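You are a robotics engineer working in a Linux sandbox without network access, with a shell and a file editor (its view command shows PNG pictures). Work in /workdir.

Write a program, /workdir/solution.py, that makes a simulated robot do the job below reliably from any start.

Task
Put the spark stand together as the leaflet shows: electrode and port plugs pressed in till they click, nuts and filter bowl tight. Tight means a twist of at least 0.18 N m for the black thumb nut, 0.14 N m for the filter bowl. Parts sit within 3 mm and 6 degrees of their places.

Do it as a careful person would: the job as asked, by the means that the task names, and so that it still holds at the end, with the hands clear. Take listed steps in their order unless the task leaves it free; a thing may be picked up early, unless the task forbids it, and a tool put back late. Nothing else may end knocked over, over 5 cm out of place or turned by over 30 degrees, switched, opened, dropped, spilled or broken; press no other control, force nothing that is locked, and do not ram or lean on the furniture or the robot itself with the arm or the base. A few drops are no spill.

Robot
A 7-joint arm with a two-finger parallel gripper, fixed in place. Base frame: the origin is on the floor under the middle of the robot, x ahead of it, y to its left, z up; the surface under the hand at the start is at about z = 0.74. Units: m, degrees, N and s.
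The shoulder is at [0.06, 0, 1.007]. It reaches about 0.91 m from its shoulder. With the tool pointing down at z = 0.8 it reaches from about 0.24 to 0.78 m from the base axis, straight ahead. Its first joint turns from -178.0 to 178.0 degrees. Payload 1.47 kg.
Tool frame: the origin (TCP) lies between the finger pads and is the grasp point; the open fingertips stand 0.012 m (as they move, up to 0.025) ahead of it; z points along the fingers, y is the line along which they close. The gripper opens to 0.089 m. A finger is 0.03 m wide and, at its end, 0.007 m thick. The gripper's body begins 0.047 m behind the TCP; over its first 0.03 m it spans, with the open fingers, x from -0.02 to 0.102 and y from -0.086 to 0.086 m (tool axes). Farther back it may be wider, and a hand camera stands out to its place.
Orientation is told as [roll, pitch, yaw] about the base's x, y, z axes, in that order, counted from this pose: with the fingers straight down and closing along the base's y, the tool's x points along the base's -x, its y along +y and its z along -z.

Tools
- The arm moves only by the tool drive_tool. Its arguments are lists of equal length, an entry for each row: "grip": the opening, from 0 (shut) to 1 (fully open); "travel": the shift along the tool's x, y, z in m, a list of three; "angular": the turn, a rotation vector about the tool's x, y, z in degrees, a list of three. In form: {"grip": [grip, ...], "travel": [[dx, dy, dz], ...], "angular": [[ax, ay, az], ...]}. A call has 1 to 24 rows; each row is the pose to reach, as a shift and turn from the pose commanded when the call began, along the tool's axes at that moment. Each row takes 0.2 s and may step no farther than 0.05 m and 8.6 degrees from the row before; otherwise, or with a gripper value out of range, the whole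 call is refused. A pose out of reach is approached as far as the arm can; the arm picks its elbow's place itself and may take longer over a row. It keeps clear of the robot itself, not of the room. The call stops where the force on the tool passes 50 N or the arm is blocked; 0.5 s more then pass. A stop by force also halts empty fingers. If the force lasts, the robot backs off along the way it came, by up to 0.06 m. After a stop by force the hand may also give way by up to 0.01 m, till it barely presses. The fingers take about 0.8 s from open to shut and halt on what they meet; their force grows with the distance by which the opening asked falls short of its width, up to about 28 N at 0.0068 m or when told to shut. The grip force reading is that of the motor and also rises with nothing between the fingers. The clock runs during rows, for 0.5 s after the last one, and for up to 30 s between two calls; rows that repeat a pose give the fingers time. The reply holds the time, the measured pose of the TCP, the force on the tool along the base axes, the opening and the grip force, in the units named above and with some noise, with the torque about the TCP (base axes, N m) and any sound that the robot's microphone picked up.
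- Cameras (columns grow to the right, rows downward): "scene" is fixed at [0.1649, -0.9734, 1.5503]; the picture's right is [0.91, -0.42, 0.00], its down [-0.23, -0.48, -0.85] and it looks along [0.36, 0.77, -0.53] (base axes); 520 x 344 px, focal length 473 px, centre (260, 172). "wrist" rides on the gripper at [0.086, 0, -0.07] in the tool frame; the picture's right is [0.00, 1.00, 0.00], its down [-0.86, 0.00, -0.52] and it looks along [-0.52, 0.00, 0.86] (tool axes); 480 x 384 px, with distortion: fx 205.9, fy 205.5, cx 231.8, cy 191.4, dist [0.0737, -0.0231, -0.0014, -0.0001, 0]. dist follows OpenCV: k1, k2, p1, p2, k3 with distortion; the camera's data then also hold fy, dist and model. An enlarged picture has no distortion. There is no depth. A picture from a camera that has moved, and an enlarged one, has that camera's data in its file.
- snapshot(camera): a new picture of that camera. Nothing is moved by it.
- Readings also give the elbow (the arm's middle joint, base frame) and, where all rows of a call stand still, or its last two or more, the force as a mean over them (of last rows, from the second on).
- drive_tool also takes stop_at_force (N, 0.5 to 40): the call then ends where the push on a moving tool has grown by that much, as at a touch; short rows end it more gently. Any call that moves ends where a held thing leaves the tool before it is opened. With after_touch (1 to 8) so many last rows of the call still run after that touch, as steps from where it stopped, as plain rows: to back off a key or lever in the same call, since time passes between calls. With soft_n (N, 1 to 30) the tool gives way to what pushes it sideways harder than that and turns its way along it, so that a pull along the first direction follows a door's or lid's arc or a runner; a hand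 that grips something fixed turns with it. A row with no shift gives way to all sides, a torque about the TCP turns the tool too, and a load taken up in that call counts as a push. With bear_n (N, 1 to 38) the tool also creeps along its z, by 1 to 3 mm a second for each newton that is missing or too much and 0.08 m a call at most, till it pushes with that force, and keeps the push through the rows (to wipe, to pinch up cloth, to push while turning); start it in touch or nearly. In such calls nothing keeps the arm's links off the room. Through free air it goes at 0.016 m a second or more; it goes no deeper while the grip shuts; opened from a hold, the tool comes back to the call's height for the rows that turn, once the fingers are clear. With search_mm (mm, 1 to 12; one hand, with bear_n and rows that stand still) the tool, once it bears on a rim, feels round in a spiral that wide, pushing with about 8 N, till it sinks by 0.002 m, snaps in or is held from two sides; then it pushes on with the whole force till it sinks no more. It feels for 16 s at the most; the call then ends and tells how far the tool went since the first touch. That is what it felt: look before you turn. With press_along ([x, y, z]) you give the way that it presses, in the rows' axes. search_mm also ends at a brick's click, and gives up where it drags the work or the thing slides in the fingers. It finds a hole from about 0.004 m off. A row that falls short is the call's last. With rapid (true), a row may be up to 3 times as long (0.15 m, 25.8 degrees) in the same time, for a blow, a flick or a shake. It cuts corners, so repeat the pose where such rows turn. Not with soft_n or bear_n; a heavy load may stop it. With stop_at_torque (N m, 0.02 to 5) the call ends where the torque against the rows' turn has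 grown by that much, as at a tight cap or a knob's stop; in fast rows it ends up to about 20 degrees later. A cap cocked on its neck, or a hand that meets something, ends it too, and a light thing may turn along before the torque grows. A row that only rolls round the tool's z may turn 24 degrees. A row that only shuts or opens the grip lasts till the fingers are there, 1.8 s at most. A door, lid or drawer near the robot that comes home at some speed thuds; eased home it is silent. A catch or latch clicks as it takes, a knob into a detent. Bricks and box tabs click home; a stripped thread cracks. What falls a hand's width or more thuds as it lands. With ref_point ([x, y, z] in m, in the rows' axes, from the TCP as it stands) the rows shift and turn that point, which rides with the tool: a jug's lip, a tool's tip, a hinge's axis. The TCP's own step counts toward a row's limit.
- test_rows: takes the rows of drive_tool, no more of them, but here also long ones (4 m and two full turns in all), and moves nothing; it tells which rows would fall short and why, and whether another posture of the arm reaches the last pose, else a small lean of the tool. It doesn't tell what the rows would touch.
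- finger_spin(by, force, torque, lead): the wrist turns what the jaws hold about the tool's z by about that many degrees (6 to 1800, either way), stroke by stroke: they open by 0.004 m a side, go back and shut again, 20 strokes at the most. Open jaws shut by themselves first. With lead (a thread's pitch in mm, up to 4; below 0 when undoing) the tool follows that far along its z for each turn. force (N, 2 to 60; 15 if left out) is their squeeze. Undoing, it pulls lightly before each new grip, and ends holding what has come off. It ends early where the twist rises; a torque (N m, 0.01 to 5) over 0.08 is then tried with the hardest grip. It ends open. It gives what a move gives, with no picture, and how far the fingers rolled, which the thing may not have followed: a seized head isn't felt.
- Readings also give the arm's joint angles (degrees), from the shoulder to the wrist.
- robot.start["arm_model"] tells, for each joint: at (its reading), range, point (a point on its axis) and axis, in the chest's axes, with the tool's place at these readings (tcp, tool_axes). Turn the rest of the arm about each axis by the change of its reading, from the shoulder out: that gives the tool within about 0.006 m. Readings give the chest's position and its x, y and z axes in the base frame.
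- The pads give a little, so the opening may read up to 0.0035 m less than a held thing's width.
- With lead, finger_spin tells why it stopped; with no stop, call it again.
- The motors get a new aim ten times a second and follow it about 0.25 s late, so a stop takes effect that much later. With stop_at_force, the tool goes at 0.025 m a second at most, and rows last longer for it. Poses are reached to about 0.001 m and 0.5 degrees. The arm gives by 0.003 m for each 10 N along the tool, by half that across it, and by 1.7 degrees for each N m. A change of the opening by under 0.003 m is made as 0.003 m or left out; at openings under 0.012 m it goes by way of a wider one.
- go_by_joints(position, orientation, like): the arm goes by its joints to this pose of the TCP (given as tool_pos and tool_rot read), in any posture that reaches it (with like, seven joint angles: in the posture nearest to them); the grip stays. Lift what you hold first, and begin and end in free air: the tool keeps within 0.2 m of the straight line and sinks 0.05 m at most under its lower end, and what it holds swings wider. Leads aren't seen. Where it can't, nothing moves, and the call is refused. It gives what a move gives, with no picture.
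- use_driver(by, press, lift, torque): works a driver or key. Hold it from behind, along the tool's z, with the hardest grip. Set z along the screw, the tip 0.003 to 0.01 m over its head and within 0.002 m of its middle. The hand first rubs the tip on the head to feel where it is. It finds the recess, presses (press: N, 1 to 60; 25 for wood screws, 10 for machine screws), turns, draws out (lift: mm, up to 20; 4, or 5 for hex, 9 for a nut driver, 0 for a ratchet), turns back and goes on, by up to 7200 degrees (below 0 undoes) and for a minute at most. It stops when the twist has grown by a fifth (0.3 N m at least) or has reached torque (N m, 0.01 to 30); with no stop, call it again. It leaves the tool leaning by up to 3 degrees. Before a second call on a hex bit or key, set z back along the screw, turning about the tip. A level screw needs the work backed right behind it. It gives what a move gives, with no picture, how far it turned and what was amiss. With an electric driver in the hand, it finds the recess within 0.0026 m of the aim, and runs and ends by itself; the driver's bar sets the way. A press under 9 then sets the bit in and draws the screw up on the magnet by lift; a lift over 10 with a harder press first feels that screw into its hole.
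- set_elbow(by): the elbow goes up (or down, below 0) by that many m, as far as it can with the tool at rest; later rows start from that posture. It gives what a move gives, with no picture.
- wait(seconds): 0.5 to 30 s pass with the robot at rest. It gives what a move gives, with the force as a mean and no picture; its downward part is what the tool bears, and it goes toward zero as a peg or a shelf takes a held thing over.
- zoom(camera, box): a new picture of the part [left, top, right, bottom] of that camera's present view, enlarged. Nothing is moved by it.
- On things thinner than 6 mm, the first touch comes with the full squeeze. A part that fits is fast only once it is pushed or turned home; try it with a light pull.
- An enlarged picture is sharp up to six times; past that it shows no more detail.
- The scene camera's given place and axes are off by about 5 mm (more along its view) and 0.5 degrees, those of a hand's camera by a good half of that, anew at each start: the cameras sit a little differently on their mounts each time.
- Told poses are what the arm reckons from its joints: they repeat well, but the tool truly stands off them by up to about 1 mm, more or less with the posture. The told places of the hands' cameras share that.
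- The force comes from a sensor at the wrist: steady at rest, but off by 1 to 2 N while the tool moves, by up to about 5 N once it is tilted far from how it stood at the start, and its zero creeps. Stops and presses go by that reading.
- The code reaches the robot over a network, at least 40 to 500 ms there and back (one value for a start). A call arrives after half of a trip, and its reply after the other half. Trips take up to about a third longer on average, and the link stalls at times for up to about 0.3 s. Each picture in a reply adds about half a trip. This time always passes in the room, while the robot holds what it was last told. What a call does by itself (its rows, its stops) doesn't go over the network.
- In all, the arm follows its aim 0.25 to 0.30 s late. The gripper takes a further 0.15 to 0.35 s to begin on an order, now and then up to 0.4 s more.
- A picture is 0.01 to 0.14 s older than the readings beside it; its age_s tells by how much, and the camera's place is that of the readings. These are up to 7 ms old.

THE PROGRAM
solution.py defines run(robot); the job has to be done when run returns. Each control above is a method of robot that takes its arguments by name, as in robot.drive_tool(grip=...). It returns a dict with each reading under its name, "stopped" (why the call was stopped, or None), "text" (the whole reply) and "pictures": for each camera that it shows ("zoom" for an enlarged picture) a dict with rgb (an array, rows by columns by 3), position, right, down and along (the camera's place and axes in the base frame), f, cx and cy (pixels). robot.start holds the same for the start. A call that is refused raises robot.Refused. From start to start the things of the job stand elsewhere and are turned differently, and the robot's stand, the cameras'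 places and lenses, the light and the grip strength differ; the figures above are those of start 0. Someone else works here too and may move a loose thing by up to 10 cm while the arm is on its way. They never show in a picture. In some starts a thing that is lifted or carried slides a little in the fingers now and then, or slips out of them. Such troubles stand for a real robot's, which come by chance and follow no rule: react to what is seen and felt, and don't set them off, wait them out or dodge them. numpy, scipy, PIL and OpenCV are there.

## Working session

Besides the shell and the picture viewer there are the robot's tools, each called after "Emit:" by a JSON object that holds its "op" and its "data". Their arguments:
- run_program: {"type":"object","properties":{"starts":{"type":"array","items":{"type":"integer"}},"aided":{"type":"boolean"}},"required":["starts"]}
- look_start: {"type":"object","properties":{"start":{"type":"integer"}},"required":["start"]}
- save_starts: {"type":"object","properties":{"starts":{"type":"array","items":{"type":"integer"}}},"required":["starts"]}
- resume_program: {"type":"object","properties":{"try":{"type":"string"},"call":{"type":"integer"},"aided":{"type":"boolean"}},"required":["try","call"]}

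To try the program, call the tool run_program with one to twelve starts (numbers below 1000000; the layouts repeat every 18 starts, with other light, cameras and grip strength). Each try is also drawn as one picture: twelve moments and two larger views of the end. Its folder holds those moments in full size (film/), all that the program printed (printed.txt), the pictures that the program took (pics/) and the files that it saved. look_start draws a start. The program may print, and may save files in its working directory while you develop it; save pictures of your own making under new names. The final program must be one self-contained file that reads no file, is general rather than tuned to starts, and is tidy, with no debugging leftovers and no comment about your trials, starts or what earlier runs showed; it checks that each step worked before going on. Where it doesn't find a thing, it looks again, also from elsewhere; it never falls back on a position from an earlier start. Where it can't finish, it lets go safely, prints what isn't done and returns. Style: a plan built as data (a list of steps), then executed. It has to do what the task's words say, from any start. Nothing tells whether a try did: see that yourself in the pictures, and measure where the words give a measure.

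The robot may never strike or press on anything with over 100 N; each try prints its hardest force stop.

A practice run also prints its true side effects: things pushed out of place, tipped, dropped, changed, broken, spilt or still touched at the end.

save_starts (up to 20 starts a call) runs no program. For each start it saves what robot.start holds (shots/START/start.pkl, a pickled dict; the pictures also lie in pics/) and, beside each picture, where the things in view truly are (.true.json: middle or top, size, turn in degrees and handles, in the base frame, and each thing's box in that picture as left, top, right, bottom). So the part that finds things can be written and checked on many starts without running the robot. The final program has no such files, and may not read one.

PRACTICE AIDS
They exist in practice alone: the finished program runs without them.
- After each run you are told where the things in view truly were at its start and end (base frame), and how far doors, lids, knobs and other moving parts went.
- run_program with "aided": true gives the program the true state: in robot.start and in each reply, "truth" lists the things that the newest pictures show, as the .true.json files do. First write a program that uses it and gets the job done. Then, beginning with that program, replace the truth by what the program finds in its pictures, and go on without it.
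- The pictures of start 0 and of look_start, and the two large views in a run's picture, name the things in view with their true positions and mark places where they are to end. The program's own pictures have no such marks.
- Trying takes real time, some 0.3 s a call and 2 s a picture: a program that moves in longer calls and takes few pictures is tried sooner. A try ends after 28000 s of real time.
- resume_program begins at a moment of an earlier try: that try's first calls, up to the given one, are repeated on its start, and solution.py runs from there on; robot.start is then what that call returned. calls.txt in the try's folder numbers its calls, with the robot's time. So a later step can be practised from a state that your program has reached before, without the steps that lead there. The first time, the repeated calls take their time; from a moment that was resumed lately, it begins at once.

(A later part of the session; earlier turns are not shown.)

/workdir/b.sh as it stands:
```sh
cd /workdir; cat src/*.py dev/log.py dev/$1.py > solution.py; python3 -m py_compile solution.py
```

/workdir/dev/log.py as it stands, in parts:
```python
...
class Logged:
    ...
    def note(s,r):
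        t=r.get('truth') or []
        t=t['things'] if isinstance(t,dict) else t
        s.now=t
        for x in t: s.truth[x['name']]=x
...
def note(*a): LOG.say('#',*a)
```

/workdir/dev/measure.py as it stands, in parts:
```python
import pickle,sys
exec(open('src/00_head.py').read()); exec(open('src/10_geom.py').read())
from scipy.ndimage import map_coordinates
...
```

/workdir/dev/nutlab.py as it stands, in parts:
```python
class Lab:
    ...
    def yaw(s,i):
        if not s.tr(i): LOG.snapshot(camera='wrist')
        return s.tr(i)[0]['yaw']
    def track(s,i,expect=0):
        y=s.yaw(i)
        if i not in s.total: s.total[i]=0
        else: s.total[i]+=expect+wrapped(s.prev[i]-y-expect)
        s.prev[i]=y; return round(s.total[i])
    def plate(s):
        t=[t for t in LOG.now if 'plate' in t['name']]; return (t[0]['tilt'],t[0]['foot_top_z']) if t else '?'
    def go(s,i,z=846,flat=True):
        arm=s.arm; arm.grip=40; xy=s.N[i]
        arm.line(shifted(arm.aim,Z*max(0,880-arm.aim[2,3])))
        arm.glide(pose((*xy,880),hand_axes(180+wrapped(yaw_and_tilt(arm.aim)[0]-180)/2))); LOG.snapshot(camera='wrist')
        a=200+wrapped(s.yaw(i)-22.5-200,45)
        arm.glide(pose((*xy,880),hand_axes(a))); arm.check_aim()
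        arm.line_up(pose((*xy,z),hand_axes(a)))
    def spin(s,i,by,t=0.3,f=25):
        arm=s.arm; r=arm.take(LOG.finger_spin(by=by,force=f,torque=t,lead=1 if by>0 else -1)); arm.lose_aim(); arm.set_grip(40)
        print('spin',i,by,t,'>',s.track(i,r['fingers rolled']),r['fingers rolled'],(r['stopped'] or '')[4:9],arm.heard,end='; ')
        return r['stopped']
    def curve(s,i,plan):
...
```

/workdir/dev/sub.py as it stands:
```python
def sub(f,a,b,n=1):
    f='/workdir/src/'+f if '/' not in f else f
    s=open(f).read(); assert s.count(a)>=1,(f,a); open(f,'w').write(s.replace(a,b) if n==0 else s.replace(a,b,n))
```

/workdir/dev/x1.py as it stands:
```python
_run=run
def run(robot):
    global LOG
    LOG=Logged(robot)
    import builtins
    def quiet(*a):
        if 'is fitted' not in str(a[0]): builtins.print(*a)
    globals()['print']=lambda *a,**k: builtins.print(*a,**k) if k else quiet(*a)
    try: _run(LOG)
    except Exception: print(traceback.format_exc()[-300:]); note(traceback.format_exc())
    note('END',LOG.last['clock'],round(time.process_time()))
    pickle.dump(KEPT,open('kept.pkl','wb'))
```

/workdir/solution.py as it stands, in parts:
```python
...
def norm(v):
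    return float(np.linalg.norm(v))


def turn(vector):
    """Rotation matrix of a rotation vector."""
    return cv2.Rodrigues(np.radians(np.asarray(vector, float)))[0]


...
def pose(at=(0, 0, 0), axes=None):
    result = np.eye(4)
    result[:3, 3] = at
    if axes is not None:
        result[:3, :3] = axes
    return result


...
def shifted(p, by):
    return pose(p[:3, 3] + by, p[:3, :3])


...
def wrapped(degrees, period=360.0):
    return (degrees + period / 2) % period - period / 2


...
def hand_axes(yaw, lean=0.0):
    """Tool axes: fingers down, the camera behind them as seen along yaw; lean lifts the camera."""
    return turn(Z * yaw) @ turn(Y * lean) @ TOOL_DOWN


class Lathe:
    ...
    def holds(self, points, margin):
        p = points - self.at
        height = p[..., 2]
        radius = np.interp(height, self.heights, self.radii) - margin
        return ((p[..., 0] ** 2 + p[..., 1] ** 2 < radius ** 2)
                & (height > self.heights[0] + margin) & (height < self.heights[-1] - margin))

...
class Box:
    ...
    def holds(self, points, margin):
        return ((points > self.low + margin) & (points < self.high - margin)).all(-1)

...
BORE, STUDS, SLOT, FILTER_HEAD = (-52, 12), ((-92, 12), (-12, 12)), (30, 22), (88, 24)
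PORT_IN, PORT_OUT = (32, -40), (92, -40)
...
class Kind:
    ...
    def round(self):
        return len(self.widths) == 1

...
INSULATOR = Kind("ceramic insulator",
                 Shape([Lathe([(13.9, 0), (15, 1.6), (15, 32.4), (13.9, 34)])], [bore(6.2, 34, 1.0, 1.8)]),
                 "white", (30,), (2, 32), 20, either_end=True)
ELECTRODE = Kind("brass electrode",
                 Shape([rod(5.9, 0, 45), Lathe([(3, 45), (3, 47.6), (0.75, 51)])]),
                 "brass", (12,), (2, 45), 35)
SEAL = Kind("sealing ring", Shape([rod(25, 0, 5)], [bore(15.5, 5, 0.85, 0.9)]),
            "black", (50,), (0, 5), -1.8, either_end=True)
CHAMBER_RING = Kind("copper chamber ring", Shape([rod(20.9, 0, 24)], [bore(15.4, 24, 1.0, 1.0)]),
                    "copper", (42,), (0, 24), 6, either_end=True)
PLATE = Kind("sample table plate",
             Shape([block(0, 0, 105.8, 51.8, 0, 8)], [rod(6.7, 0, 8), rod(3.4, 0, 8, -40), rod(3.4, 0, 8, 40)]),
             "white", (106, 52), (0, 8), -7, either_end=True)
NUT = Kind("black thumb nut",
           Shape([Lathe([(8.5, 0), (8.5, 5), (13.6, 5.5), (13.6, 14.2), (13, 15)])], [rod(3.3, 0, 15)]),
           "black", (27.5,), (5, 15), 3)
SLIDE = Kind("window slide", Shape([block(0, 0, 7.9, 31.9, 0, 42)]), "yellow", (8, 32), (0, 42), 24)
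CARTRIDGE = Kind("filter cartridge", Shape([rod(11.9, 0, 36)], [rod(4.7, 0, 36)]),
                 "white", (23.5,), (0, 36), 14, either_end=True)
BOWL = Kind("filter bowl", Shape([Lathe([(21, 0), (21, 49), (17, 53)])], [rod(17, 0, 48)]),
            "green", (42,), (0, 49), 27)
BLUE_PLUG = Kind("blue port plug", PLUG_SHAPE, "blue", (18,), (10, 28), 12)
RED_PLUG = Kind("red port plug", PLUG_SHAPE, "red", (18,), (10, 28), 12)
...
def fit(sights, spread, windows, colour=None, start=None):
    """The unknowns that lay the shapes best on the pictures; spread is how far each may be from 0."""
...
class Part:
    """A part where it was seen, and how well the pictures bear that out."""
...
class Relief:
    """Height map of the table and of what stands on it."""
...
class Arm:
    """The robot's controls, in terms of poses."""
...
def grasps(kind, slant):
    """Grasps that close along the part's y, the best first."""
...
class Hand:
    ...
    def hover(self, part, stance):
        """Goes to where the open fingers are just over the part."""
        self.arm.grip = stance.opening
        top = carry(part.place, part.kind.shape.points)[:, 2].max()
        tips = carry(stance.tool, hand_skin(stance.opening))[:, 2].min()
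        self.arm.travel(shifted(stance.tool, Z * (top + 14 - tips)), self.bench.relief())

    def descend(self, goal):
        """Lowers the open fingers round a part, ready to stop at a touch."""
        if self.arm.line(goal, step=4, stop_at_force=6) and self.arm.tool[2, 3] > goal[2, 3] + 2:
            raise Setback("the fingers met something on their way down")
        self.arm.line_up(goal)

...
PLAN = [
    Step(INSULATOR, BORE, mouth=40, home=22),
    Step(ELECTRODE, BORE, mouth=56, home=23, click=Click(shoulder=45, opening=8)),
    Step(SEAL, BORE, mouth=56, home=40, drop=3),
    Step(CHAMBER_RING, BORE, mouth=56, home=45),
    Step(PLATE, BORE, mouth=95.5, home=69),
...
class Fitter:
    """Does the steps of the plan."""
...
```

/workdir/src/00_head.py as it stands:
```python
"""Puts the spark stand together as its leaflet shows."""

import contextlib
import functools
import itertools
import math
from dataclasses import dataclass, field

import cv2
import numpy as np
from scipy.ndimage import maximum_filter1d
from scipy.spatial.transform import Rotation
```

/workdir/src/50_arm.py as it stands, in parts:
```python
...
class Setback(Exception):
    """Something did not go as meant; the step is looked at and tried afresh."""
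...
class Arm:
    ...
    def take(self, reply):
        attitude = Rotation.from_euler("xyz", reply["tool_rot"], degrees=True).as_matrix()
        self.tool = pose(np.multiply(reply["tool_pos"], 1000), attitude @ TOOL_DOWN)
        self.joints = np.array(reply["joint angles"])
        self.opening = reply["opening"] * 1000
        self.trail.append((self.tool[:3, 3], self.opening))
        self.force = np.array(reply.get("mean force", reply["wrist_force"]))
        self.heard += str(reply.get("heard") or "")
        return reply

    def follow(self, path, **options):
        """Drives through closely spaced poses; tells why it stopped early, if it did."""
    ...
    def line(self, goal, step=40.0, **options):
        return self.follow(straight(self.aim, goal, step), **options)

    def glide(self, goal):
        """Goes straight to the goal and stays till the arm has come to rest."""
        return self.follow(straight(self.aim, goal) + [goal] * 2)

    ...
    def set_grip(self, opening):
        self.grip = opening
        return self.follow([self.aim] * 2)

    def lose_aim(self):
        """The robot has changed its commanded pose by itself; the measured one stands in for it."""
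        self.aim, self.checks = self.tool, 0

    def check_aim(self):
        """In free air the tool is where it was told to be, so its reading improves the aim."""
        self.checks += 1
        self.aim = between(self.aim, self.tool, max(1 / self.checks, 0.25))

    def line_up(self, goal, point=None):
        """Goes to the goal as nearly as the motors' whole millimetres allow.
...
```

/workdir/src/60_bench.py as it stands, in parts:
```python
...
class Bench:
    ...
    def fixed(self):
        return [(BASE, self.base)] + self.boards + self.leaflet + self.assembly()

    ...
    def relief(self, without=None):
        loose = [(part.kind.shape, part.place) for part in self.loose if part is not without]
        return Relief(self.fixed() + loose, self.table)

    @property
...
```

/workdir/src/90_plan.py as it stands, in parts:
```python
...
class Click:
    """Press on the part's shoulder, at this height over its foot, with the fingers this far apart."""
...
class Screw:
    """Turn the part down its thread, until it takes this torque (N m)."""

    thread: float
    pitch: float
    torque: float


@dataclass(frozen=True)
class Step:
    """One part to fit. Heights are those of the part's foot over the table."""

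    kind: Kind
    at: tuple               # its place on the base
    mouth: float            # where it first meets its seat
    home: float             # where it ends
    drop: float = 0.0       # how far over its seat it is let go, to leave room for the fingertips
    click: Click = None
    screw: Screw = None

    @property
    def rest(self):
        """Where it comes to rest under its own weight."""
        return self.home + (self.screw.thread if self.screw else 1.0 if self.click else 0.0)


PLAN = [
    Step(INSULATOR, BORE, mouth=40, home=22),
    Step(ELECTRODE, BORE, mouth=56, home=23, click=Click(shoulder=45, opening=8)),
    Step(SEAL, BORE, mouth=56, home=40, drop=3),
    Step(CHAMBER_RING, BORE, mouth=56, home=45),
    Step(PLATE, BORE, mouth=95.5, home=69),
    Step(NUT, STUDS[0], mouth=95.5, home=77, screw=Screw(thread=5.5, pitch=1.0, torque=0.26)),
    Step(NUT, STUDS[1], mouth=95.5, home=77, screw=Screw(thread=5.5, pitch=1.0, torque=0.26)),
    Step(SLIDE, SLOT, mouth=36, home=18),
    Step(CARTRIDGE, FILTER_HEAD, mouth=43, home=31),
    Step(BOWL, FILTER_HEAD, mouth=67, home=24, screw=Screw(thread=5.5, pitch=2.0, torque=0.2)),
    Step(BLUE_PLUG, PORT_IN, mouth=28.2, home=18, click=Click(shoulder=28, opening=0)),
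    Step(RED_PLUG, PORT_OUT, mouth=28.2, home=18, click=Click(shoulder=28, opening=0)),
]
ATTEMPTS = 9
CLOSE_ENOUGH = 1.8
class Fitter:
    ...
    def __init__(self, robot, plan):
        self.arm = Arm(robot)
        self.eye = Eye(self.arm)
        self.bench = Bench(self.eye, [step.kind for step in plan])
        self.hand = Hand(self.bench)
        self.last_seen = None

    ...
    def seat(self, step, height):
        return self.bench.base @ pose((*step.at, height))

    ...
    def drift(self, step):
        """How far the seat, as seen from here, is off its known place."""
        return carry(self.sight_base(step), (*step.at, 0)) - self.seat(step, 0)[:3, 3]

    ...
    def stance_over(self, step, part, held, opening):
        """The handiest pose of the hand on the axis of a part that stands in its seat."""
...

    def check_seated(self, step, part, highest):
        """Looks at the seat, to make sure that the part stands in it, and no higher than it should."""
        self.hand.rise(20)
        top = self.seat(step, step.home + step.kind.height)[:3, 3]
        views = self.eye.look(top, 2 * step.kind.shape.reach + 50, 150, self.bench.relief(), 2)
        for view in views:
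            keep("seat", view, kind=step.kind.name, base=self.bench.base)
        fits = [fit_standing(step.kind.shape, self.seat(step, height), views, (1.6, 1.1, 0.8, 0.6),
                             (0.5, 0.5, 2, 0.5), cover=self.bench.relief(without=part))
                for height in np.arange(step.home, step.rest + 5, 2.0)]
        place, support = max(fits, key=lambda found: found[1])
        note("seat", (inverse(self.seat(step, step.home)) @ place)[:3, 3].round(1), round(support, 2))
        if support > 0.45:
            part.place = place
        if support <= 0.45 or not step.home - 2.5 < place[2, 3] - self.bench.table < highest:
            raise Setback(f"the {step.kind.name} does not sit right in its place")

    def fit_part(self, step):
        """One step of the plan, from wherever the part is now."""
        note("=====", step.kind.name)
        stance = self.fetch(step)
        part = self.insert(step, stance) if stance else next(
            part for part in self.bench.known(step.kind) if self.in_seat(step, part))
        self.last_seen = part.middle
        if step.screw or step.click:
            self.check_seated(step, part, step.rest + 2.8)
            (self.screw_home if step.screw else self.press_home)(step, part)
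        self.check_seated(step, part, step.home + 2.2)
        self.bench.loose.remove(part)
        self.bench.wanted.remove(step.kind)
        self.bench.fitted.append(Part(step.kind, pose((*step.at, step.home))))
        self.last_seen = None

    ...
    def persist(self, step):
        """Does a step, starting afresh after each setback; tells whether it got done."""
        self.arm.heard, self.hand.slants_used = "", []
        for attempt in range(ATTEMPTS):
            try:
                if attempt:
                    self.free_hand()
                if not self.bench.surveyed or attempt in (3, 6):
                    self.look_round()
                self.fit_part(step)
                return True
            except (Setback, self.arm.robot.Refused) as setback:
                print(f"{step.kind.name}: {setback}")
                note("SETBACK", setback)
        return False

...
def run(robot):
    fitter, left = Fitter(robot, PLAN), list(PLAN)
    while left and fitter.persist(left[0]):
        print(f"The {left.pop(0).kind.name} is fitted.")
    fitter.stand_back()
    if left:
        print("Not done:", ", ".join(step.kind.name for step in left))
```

Emit:
{"op": "resume_program", "data": {"try": "017_start36", "call": 175, "aided": true}}

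```text
start 36: the program ran to its end; ended at 940 s after 217 calls; force stops 0; side effects: none; picture: runs/028_start36/film.png
truly, at the start (base frame, m): spark stand base middle [0.647, 0.01, 0.788], turned -92.0 degrees; ceramic insulator middle [0.54, 0.353, 0.767], turned -96.0 degrees; sealing ring middle [0.632, 0.233, 0.762], turned -91.0 degrees; copper chamber ring middle [0.634, 0.328, 0.762], turned -91.0 degrees; sample table plate middle [0.71, 0.277, 0.764], turned -91.0 degrees; window slide middle [0.64, -0.3, 0.771], turned -90.0 degrees; filter cartridge middle [0.62, -0.167, 0.768], turned -56.0 degrees; brass electrode middle [0.562, 0.23, 0.779], turned -91.0 degrees; black thumb nut middle [0.672, -0.222, 0.757], turned 37.0 degrees; black thumb nut middle [0.712, -0.158, 0.757], turned -8.0 degrees; filter bowl middle [0.566, -0.21, 0.771], turned 2.0 degrees; blue port plug middle [0.544, -0.156, 0.759], turned 72.0 degrees; red port plug middle [0.752, -0.341, 0.759], turned 21.0 degrees; electrode rest middle [0.562, 0.23, 0.759], turned -91.0 degrees; spark chamber board middle [0.638, 0.278, 0.75], turned -91.0 degrees
truly, at the end (base frame, m): spark stand base middle [0.647, 0.01, 0.788], turned -92.0 degrees; ceramic insulator middle [0.659, 0.061, 0.779], turned -69.0 degrees; sealing ring middle [0.659, 0.061, 0.782], turned -50.0 degrees; copper chamber ring middle [0.659, 0.06, 0.797], turned -63.0 degrees; sample table plate middle [0.659, 0.061, 0.813], turned -92.0 degrees; window slide middle [0.64, -0.3, 0.771], turned -90.0 degrees; filter cartridge middle [0.62, -0.167, 0.768], turned -56.0 degrees; brass electrode middle [0.659, 0.061, 0.788], turned -64.0 degrees; black thumb nut middle [0.658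, 0.021, 0.824], turned -5.0 degrees; black thumb nut middle [0.661, 0.101, 0.824], turned -21.0 degrees; filter bowl middle [0.566, -0.21, 0.771], turned 2.0 degrees; blue port plug middle [0.544, -0.156, 0.759], turned 76.0 degrees; red port plug middle [0.752, -0.341, 0.759], turned 13.0 degrees; spark stand leaflet middle [0.901, 0.002, 0.873], turned -88.0 degrees; electrode rest middle [0.562, 0.23, 0.759], turned -91.0 degrees; spark chamber board middle [0.638, 0.278, 0.75], turned -91.0 degrees
{0: 49.0}
spin 0 900 0.3 > 902 900.0  ; spin 0 900 0.3 > 1807 900.0  ; spin 0 260 0.3 > 2074 260.0  ; {0: 135.0, 1: 51.0}
spin 1 900 0.3 > 900 900.0  ; spin 1 900 0.3 > 1800 900.0  ; spin 1 260 0.3 > 2060 260.0  ; calls 68
nut 0 -2/-78 -2/-70 2/-62 1/-54 5/-46 -2/-48 0/-50  (0, [0.809, 0.817])
nut 1 -1/-92 1/-84 0/-76 3/-68 1/-60 -2/-62 -1/-64  (0, [0.809, 0.817])
nut 0 3/-42 2/-34 3/-26 3/-18 3/-10 -3/-12 -3/-14  (0, [0.809, 0.817])
nut 1 4/-56 4/-48 3/-40 4/-32 -6/-24 -3/-26 -1/-28  (0, [0.809, 0.817])
nut 0 4/-6 7/2 6/10 10/18 -4/16 -2/14  (0, [0.809, 0.817])
nut 1 4/-20 6/-12 3/-4 -4/4 -7/2 -8/0  (0, [0.809, 0.817])
nut 0 9/22 -6/30 13/37 11/46 -8/44 -1/42  (0, [0.809, 0.817])
nut 1 11/8 5/16 -5/24 0/32 15/30 10/28  (0, [0.809, 0.817])
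nut 0 22/49 14/57 26/65 24/73 -20/72 -8/70  (0, [0.809, 0.817])
nut 1 12/35 21/43 32/51 19/59 -26/59 -12/57  (0, [0.809, 0.817])
```

```bash
cd /workdir && cat > dev/x5.py <<'E'
PLAN[:]=[PLAN[4],PLAN[5]]
def screw_home(self, step, part):
    lab=Lab(self.arm)
    lab.go(0,851.5); lab.track(0); print(lab.prev,lab.plate())
    for by in (900,900,280): lab.spin(0,by,0.26,15)
    lab.go(0); lab.curve(0,((6,26,0.45),))
    lab.go(0); lab.curve(0,((5,20,0.45),))
    lab.go(0); lab.curve(0,((-2,8,0.6),(-5,8,0.6)))
Fitter.screw_home=screw_home
E
cat src/*.py dev/log.py dev/x1.py dev/nutlab.py dev/x5.py > solution.py; python3 -m py_compile solution.py
```

```text
(no output)
```

Emit:
{"op": "run_program", "data": {"starts": [36], "aided": true}}

```text
start 36: the program ran to its end; ended at 436 s after 181 calls; force stops 0; side effects: sk rest tipped; picture: runs/029_start36/film.png
truly, at the start (base frame, m): spark stand base middle [0.647, 0.01, 0.788], turned -92.0 degrees; ceramic insulator middle [0.54, 0.353, 0.767], turned -96.0 degrees; sealing ring middle [0.632, 0.233, 0.762], turned -91.0 degrees; copper chamber ring middle [0.634, 0.328, 0.762], turned -91.0 degrees; sample table plate middle [0.71, 0.277, 0.764], turned -91.0 degrees; window slide middle [0.64, -0.3, 0.771], turned -90.0 degrees; filter cartridge middle [0.62, -0.167, 0.768], turned -56.0 degrees; brass electrode middle [0.562, 0.23, 0.779], turned -91.0 degrees; black thumb nut middle [0.672, -0.222, 0.757], turned 37.0 degrees; black thumb nut middle [0.712, -0.158, 0.757], turned -8.0 degrees; filter bowl middle [0.566, -0.21, 0.771], turned 2.0 degrees; blue port plug middle [0.544, -0.156, 0.759], turned 72.0 degrees; red port plug middle [0.752, -0.341, 0.759], turned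 21.0 degrees; electrode rest middle [0.562, 0.23, 0.759], turned -91.0 degrees; spark chamber board middle [0.638, 0.278, 0.75], turned -91.0 degrees
truly, at the end (base frame, m): spark stand base middle [0.647, 0.01, 0.788], turned -92.0 degrees; ceramic insulator middle [0.54, 0.353, 0.767], turned -96.0 degrees; sealing ring middle [0.653, 0.227, 0.759], turned -99.0 degrees; copper chamber ring middle [0.634, 0.328, 0.762], turned -91.0 degrees; sample table plate middle [0.658, 0.062, 0.812], turned -92.0 degrees; window slide middle [0.64, -0.3, 0.771], turned -90.0 degrees; filter cartridge middle [0.62, -0.167, 0.768], turned -56.0 degrees; black thumb nut middle [0.672, -0.222, 0.757], turned 37.0 degrees; black thumb nut middle [0.661, 0.102, 0.824], turned -71.0 degrees; filter bowl middle [0.566, -0.21, 0.771], turned 2.0 degrees; blue port plug middle [0.544, -0.156, 0.759], turned 72.0 degrees; red port plug middle [0.752, -0.341, 0.759], turned 21.0 degrees; electrode rest middle [0.621, 0.262, 0.763], turned -70.0 degrees; spark chamber board middle [0.638, 0.278, 0.75], turned -91.0 degrees; spark stand leaflet middle [0.901, 0.002, 0.873], turned -88.0 degrees; argon line board middle [0.64, -0.25, 0.75], turned -90.0 degrees
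{0: 49.0} (0, [0.808, 0.816])
spin 0 900 0.26 > 900 900.0  ; spin 0 900 0.26 > 1800 900.0  ; spin 0 280 0.26 > 2081 280.0  ; nut 0 3/-73 0/-67 3/-61 1/-55 3/-49 0/-43 3/-37 1/-31 -1/-25 1/-19 -1/-13 0/-7 4/-1 1/5 2/11 1/17 0/23 2/29 -1/35 0/41 -1/47 1/53 0/59 2/65 0/71 0/77  (0, [0.808, 0.816])
nut 0 1/82 3/87 5/92 4/97 4/102 4/107 4/112 3/117 3/122 3/127 3/131 0/137 2/141 4/147 1/151 0/156 3/161 0/166 13/171 18/176  (0, [0.808, 0.816])
nut 0 -9/175 -11/173 6/171 3/169 -1/166 0/164 -1/162 0/160 4/155 1/150 3/145 -2/140 0/135 0/130 -1/125 -1/120  (0, [0.808, 0.816])
```

```bash
cd /workdir && tail -1 runs/028_start36/calls.txt && cat > dev/x6.py <<'E'
def _run(robot):
    arm=Arm(robot); lab=Lab(arm); robot.snapshot(camera='wrist')
    for i,t in ((0,2230),(1,2217)): lab.total[i]=t; lab.prev[i]=lab.yaw(i)
    for k in range(4):
        for i in (0,1):
            lab.go(i); lab.curve(i,((1.5,12,0.5),))
    for i in (0,1):
        lab.go(i); lab.curve(i,((-1,6,0.6),(-2,14,0.6),(2,20,0.5)))
E
cat src/*.py dev/log.py dev/x1.py dev/nutlab.py dev/x6.py > solution.py; python3 -m py_compile solution.py
```

```text
392 940.0 s drive_tool
```

Emit:
{"op": "resume_program", "data": {"try": "028_start36", "call": 392, "aided": true}}

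```text
start 36: the program ran to its end; ended at 1261 s after 252 calls; force stops 0; side effects: none; picture: runs/030_start36/film.png
truly, at the start (base frame, m): spark stand base middle [0.647, 0.01, 0.788], turned -92.0 degrees; ceramic insulator middle [0.54, 0.353, 0.767], turned -96.0 degrees; sealing ring middle [0.632, 0.233, 0.762], turned -91.0 degrees; copper chamber ring middle [0.634, 0.328, 0.762], turned -91.0 degrees; sample table plate middle [0.71, 0.277, 0.764], turned -91.0 degrees; window slide middle [0.64, -0.3, 0.771], turned -90.0 degrees; filter cartridge middle [0.62, -0.167, 0.768], turned -56.0 degrees; brass electrode middle [0.562, 0.23, 0.779], turned -91.0 degrees; black thumb nut middle [0.672, -0.222, 0.757], turned 37.0 degrees; black thumb nut middle [0.712, -0.158, 0.757], turned -8.0 degrees; filter bowl middle [0.566, -0.21, 0.771], turned 2.0 degrees; blue port plug middle [0.544, -0.156, 0.759], turned 72.0 degrees; red port plug middle [0.752, -0.341, 0.759], turned 21.0 degrees; electrode rest middle [0.562, 0.23, 0.759], turned -91.0 degrees; spark chamber board middle [0.638, 0.278, 0.75], turned -91.0 degrees
truly, at the end (base frame, m): spark stand base middle [0.647, 0.01, 0.788], turned -92.0 degrees; sealing ring middle [0.659, 0.061, 0.782], turned -50.0 degrees; copper chamber ring middle [0.659, 0.06, 0.797], turned -63.0 degrees; sample table plate middle [0.659, 0.061, 0.813], turned -92.0 degrees; window slide middle [0.64, -0.3, 0.771], turned -90.0 degrees; filter cartridge middle [0.62, -0.167, 0.768], turned -56.0 degrees; brass electrode middle [0.659, 0.061, 0.788], turned -64.0 degrees; black thumb nut middle [0.658, 0.021, 0.824], turned -41.0 degrees; black thumb nut middle [0.661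, 0.101, 0.824], turned -47.0 degrees; filter bowl middle [0.566, -0.21, 0.771], turned 2.0 degrees; blue port plug middle [0.544, -0.156, 0.759], turned 76.0 degrees; red port plug middle [0.752, -0.341, 0.759], turned 13.0 degrees; spark stand leaflet middle [0.901, 0.002, 0.873], turned -88.0 degrees; electrode rest middle [0.562, 0.23, 0.759], turned -91.0 degrees; spark chamber board middle [0.638, 0.278, 0.75], turned -91.0 degrees; argon line board middle [0.64, -0.25, 0.75], turned -90.0 degrees
nut 0 20/71 31/72 26/73 36/75 7/76 28/77 17/79 17/80 35/82 31/83 40/84 17/86  (0, [0.809, 0.817])
nut 1 28/58 24/59 33/60 20/61 8/63 37/64 25/65 28/67 8/68 30/70 26/71 35/72  (0, [0.809, 0.817])
nut 0 39/86 31/88 39/89 32/90 41/92 41/93 14/94 44/95 22/97 16/98 15/100 17/101  (0, [0.809, 0.817])
nut 1 32/72 36/73 23/75 37/76 21/77 37/79 35/80 43/81 18/82 51/84  (0, [0.809, 0.817])
nut 0 42/101 34/102 43/103 54/105  (0, [0.809, 0.817])
nut 1 20/84 35/85 21/86 22/87 46/88 20/90 30/90 45/91 24/91 34/91 34/91 23/92  (0, [0.809, 0.817])
nut 0 30/105 26/105 37/106 48/106 48/107 39/107 44/107 23/107 22/107 9/108 27/108 28/108  (0, [0.808, 0.817])
nut 1 28/92 26/92 45/94 47/95 41/95 43/95 29/96 43/96 38/96 25/96 24/96 38/97  (0, [0.809, 0.817])
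nut 0 0/108 -26/108 -25/107 -49/107 -26/106 -45/105 -39/103 -21/101 -21/99 -41/97 -19/95 -39/93 -34/91 -17/89 -19/87 -18/85 -23/84 -22/81 -28/79 -31/78 12/78 26/78 36/79 37/80 16/82 25/84 19/86 15/88 46/89 20/91 26/93 24/95 21/95 27/95 23/96 42/96 32/96 9/96 17/96 25/97  (0, [0.809, 0.817])
nut 1 -22/96 -34/96 -41/95 -39/94 -21/93 -21/92 -34/91 -33/89 -32/87 -22/85 -25/83 -18/81 -33/79 -14/77 -29/75 -16/73 -24/71 -26/69 -25/67 -21/65 16/65 18/66 35/67 24/69 15/71 17/73 31/75 18/77 24/78 42/80 32/82 42/84 42/86 45/88 21/89 47/91 32/92 27/93 38/93 41/93  (0, [0.809, 0.817])
```

```bash
cd /workdir && cp -r src dev/src_017 && cat > src/85_threads.py <<'E'

# ---------------------------------------------------------------------------
# Tightening by feel.
# ---------------------------------------------------------------------------

class Knob:
    """A part that is on its thread. Its twist is read with the hand at rest, as turning fast adds drag."""

    STROKE = 44
    FACET = 45              # a nut has eight faces; where the fingers slip, they end on the next pair

    def __init__(self, hand, part, stance):
        self.hand, self.arm = hand, hand.arm
        self.part, self.stance = part, stance
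        self.rolled, self.zero = 0, 0.0

    @contextlib.contextmanager
    def gripped(self):
        """Holds the part by the same faces as before, or ones like them, and lets go in any case."""
        arm = self.arm
        stance = replace(self.stance, tool=self.stance.tool @ pose(axes=turn(Z * (self.rolled % self.FACET))))
        self.hand.hover(self.part, stance)
        self.hand.descend(stance.tool)
        self.zero = arm.torque[2]
        try:
            arm.set_grip(0)
            if abs(arm.opening - self.part.kind.widths[0]) > 3.5:
                raise Setback(f"the fingers did not close on the {self.part.kind.name}")
            arm.follow([arm.aim] * 4, soft_n=1)
            arm.lose_aim()
            yield
        finally:
            arm.set_grip(stance.opening)

    def nudge(self, degrees):
        """Turns a little; gives the twist that is then felt against that."""
        self.arm.follow([self.arm.aim @ pose(axes=turn(Z * degrees))] * 3)
        self.rolled += degrees
        return np.sign(degrees) * (self.arm.torque[2] - self.zero)

    def turn_up(self, twist):
        """Turns on for one stroke at most; tells whether the part has come to take the twist."""
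        felt, end = [self.nudge(2), self.nudge(2)], self.rolled + self.STROKE
        while min(felt[-2:]) < twist and self.rolled < end:
            felt.append(self.nudge(8 if max(felt[-2:]) < 0.08 else 2))
        note("turned", twist, self.rolled, dev_total(self.part), round(self.arm.opening, 1), np.rint(np.array(felt[-6:]) * 100).astype(int), self.arm.heard)
        return min(felt[-2:]) >= twist

    def stroke(self, twist):
        with self.gripped():
            return self.turn_up(twist)

    def hold(self, twist):
        """The twist with which the part resists being undone; it is turned up again afterwards."""
        with self.gripped():
            held = np.median([self.nudge(-1) for _ in range(5)][2:])
            self.turn_up(twist)
        note("hold", round(held, 2))
        return held

    def slacken(self):
        with self.gripped():
            for _ in range(11):
                self.nudge(-8)

E
cat > /tmp/e.py <<'E'
exec(open('dev/sub.py').read())
sub('00_head.py','from dataclasses import dataclass, field','from dataclasses import dataclass, field, replace')
sub('50_arm.py','''        self.heard += str''','''        self.torque = np.array(reply["torque"])
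        self.heard += str''')
P='90_plan.py'
sub(P,'''    """Turn the part down its thread, until it takes this torque (N m)."""

    thread: float
    pitch: float
    torque: float
''','''    """Run the part down a thread of this length and pitch, until it is all but home."""

    thread: float
    pitch: float
''')
sub(P,'''class Step:
''','''class Fit:
''')
sub(P,'''        return self.home + (self.screw.thread if self.screw else 1.0 if self.click else 0.0)

''','''        return self.home + (self.screw.thread if self.screw else 1.0 if self.click else 0.0)

    def __str__(self):
        return f"fit the {self.kind.name}"


@dataclass(frozen=True)
class Tighten:
    """Screwed parts to turn up by turns, through rising twists, until each holds the twist it needs (N m)."""

    fits: tuple
    twists: tuple
    needs: float

    def __str__(self):
        return "tighten the " + self.fits[0].kind.name + "s" * (len(self.fits) > 1)

''')
s=open('src/'+P).read()
a=s.index('PLAN = ['); b=s.index('ATTEMPTS')
s=s[:a]+'''FIT_NUTS = tuple(Fit(NUT, stud, mouth=95.5, home=77, screw=Screw(thread=6, pitch=1)) for stud in STUDS)
FIT_BOWL = Fit(BOWL, FILTER_HEAD, mouth=67, home=24, screw=Screw(thread=6, pitch=2))
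PLAN = [
    Fit(INSULATOR, BORE, mouth=40, home=22),
    Fit(ELECTRODE, BORE, mouth=56, home=23, click=Click(shoulder=45, opening=8)),
    Fit(SEAL, BORE, mouth=56, home=40, drop=3),
    Fit(CHAMBER_RING, BORE, mouth=56, home=45),
    Fit(PLATE, BORE, mouth=95.5, home=69),
    *FIT_NUTS,
    Tighten(FIT_NUTS, twists=(0.1, 0.35), needs=0.18),
    Fit(SLIDE, SLOT, mouth=36, home=18),
    Fit(CARTRIDGE, FILTER_HEAD, mouth=43, home=31),
    FIT_BOWL,
    Tighten((FIT_BOWL,), twists=(0.24,), needs=0.14),
    Fit(BLUE_PLUG, PORT_IN, mouth=28.2, home=18, click=Click(shoulder=28, opening=0)),
    Fit(RED_PLUG, PORT_OUT, mouth=28.2, home=18, click=Click(shoulder=28, opening=0)),
]
'''+s[b:]
a=s.index('    def screw_home'); b=s.index('    def check_seated')
s=s[:a]+'''    def stance_round(self, step, part):
        """Goes over a part that is on its thread; gives the stance from which to turn it."""
        grasp = grasps(step.kind, 0)[0]
        stance = self.stance_over(step, part, grasp.held, round(grasp.width + 12))
        self.hand.hover(part, stance)
        height = part.place[2, 3] - self.seat(step, step.rest)[2, 3]
        return replace(stance, tool=shifted(stance.tool, self.drift(step) + Z * height))

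    def run_down(self, step, part):
        """Spins the part down its thread, stopping just short so that it does not yet clamp anything."""
        arm, screw = self.arm, step.screw
        height = part.place[2, 3] - self.seat(step, step.home)[2, 3]
        left = 360 * (screw.thread - 0.3 if height > screw.thread - 1 else height - 1) / screw.pitch
        self.hand.descend(self.stance_round(step, part).tool)
        dev_total(part)
        for _ in range(5):
            if left < 6:
                break
            reply = arm.take(arm.robot.finger_spin(by=min(left, 1800), force=15, torque=0.2, lead=screw.pitch))
            arm.lose_aim()
            arm.grip = arm.opening
            left = 0 if reply["stopped"] else left - reply["fingers rolled"]
            note("spun", reply["stopped"], reply["fingers rolled"], dev_total(part, reply["fingers rolled"]))

    def tighten(self, step):
        """Turns the parts up by turns, so that they pull down evenly, and tries what each then holds."""
        note("=====", "tighten", step.fits[0].kind.name)
        parts = [Part(fit.kind, self.seat(fit, fit.home)) for fit in step.fits]
        knobs = [Knob(self.hand, part, self.stance_round(fit, part)) for fit, part in zip(step.fits, parts)]
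        for twist, rounds in zip(step.twists, (12, 4)):
            loose = knobs
            for _ in range(rounds):
                loose = [knob for knob in loose if not knob.stroke(twist)]
        weakest = min(knob.hold(step.twists[-1]) for knob in knobs)
        if weakest < step.needs:
            for knob in knobs:
                knob.slacken()
            raise Setback(f"it holds a twist of only {weakest:.2f} N m")

'''+s[b:]
s=s.replace('[step.kind for step in plan]','[step.kind for step in plan if isinstance(step, Fit)]')
s=s.replace('(self.screw_home if step.screw','(self.run_down if step.screw')
s=s.replace('''                self.fit_part(step)
''','''                (self.fit_part if isinstance(step, Fit) else self.tighten)(step)
''')
s=s.replace('print(f"{step.kind.name}: {setback}")','print(f"Setback in the step to {step}: {setback}")')
s=s.replace('print(f"The {left.pop(0).kind.name} is fitted.")','print("Done:", left.pop(0))')
s=s.replace('", ".join(step.kind.name for step in left)','", ".join(map(str, left))')
s=s.replace('"""One step of the plan, from wherever the part is now."""','"""Fits a part, from wherever it is now."""')
open('src/'+P,'w').write(s)
s=open('dev/x1.py').read().replace("'is fitted' not in","'Done:' not in"); open('dev/x1.py','w').write(s)
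open('dev/log.py','a').write('''TOT={}
def dev_total(part,expect=0):
    t=[t for t in LOG.now if part.kind.name==t['name'] and norm(np.array(t['centre'][:2])*1000-part.place[:2,3])<8]
    if not t: return '?'
    key=[k for k in TOT if norm(np.array(k)-part.place[:2,3])<8]; y=t[0]['yaw']
    if not key: TOT[tuple(part.place[:2,3])]=(0,y); return 0
    tot,p=TOT[key[0]]; tot+=expect+wrapped(p-y-expect); TOT[key[0]]=(tot,y)
    return round(tot-(2160 if part.kind is NUT else 1080))
''')
E
python3 /tmp/e.py && grep -n 'field' src/*.py | head -3; sed -n '/^class Part/,/^$/p' src/*.py | head; sh b.sh x1
cat > dev/x7.py <<'E'
def _run(robot):
    arm=Arm(robot); arm.grip=58; goal=pose((666,-79,816),hand_axes(200))
    arm.glide(pose((666,-79,930),goal[:3,:3])); arm.check_aim(); arm.line(goal,step=6,stop_at_force=6); arm.line_up(goal)
    arm.set_grip(0); arm.follow([arm.aim]*4,soft_n=1); arm.lose_aim(); out=[]
    for k in range(22):
        arm.follow([arm.aim@pose(axes=turn(Z*2))]*3); out.append(round(arm.torque[2]*100))
    print(out,arm.heard,[t['yaw'] for t in LOG.now if 'bowl' in t['name']]); arm.set_grip(58); arm.line(shifted(arm.aim,Z*80))
E
cat src/*.py dev/log.py dev/x1.py dev/x7.py > solution.py; python3 -m py_compile solution.py
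```

```text
src/00_head.py:7:from dataclasses import dataclass, field, replace
src/60_bench.py:192:        """Lists of spots to look round for a missing part, each list farther afield than the one before."""
class Part:
    """A part where it was seen, and how well the pictures bear that out."""
```

Emit:
{"op": "resume_program", "data": {"try": "017_start36", "call": 401, "aided": true}}

```text
start 36: the program ran to its end; ended at 1171 s after 29 calls; force stops 0; side effects: none; picture: runs/031_start36/film.png
truly, at the start (base frame, m): spark stand base middle [0.647, 0.01, 0.788], turned -92.0 degrees; ceramic insulator middle [0.54, 0.353, 0.767], turned -96.0 degrees; sealing ring middle [0.632, 0.233, 0.762], turned -91.0 degrees; copper chamber ring middle [0.634, 0.328, 0.762], turned -91.0 degrees; sample table plate middle [0.71, 0.277, 0.764], turned -91.0 degrees; window slide middle [0.64, -0.3, 0.771], turned -90.0 degrees; filter cartridge middle [0.62, -0.167, 0.768], turned -56.0 degrees; brass electrode middle [0.562, 0.23, 0.779], turned -91.0 degrees; black thumb nut middle [0.672, -0.222, 0.757], turned 37.0 degrees; black thumb nut middle [0.712, -0.158, 0.757], turned -8.0 degrees; filter bowl middle [0.566, -0.21, 0.771], turned 2.0 degrees; blue port plug middle [0.544, -0.156, 0.759], turned 72.0 degrees; red port plug middle [0.752, -0.341, 0.759], turned 21.0 degrees; electrode rest middle [0.562, 0.23, 0.759], turned -91.0 degrees; spark chamber board middle [0.638, 0.278, 0.75], turned -91.0 degrees
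truly, at the end (base frame, m): spark stand base middle [0.647, 0.01, 0.788], turned -92.0 degrees; sealing ring middle [0.659, 0.061, 0.782], turned -50.0 degrees; copper chamber ring middle [0.659, 0.06, 0.797], turned -64.0 degrees; sample table plate middle [0.659, 0.061, 0.813], turned -93.0 degrees; window slide middle [0.666, -0.021, 0.779], turned -92.0 degrees; black thumb nut middle [0.658, 0.021, 0.824], turned 50.0 degrees; black thumb nut middle [0.661, 0.101, 0.824], turned -76.0 degrees; filter bowl middle [0.666, -0.079, 0.791], turned -59.0 degrees; blue port plug middle [0.604, -0.021, 0.772], turned 170.0 degrees; red port plug middle [0.602, -0.081, 0.772], turned 166.0 degrees; argon line board middle [0.64, -0.25, 0.75], turned -90.0 degrees; spark stand leaflet middle [0.901, 0.002, 0.873], turned -88.0 degrees; plug stand middle [0.565, -0.262, 0.756], turned -90.0 degrees; plug stand middle [0.565, -0.317, 0.756], turned -90.0 degrees; electrode rest middle [0.562, 0.23, 0.759], turned -91.0 degrees; spark chamber board middle [0.638, 0.278, 0.75], turned -91.0 degrees
[25, 24, 25, 25, 79, 81, 79, 80, 71, 76, 65, 54, 53, 56, 49, 54, 46, 47, 47, 42, 48, 63]  [-59.0]
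```

```bash
cd /workdir && cat > /tmp/e.py <<'E'
exec(open('dev/sub.py').read())
sub('00_head.py','dataclass, field, replace','dataclass, replace')
sub('60_bench.py','''        loose = [(part.kind.shape, part.place) for part in self.loose if part is not without]
        return Relief(self.fixed() + loose, self.table)
''','''        things = self.fixed() + [(part.kind.shape, part.place) for part in self.loose]
        return Relief([(shape, place) for shape, place in things
                       if without is None or not np.allclose(place, without.place)], self.table)
''')
s=open('src/85_threads.py').read()
a=s.index('        felt, end ='); b=s.index('    def stroke')
s=s[:a]+'''        felt, end = [0.0, self.nudge(1)], self.rolled + self.STROKE
        while self.rolled < end:
            recent = max(felt[-2:])
            felt.append(self.nudge(1 if recent > 0.8 * twist else 2 if recent > 0.07 or len(felt) < 4 else 8))
            if min(felt[-2:]) > twist or felt[-1] > twist + 0.15:
                note("turned", twist, self.rolled, dev_total(self.part), round(self.arm.opening, 1), np.rint(np.array(felt[-6:]) * 100).astype(int), self.arm.heard)
                return True
        note("stroke", twist, self.rolled, dev_total(self.part), round(self.arm.opening, 1), np.rint(np.array(felt[-6:]) * 100).astype(int), self.arm.heard)
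        return False

'''+s[b:]
open('src/85_threads.py','w').write(s)
E
python3 /tmp/e.py; grep -n 'field' src/*.py; sh b.sh x1; python3 -m pyflakes solution.py 2>/dev/null | head
```

```text
src/60_bench.py:193:        """Lists of spots to look round for a missing part, each list farther afield than the one before."""
```

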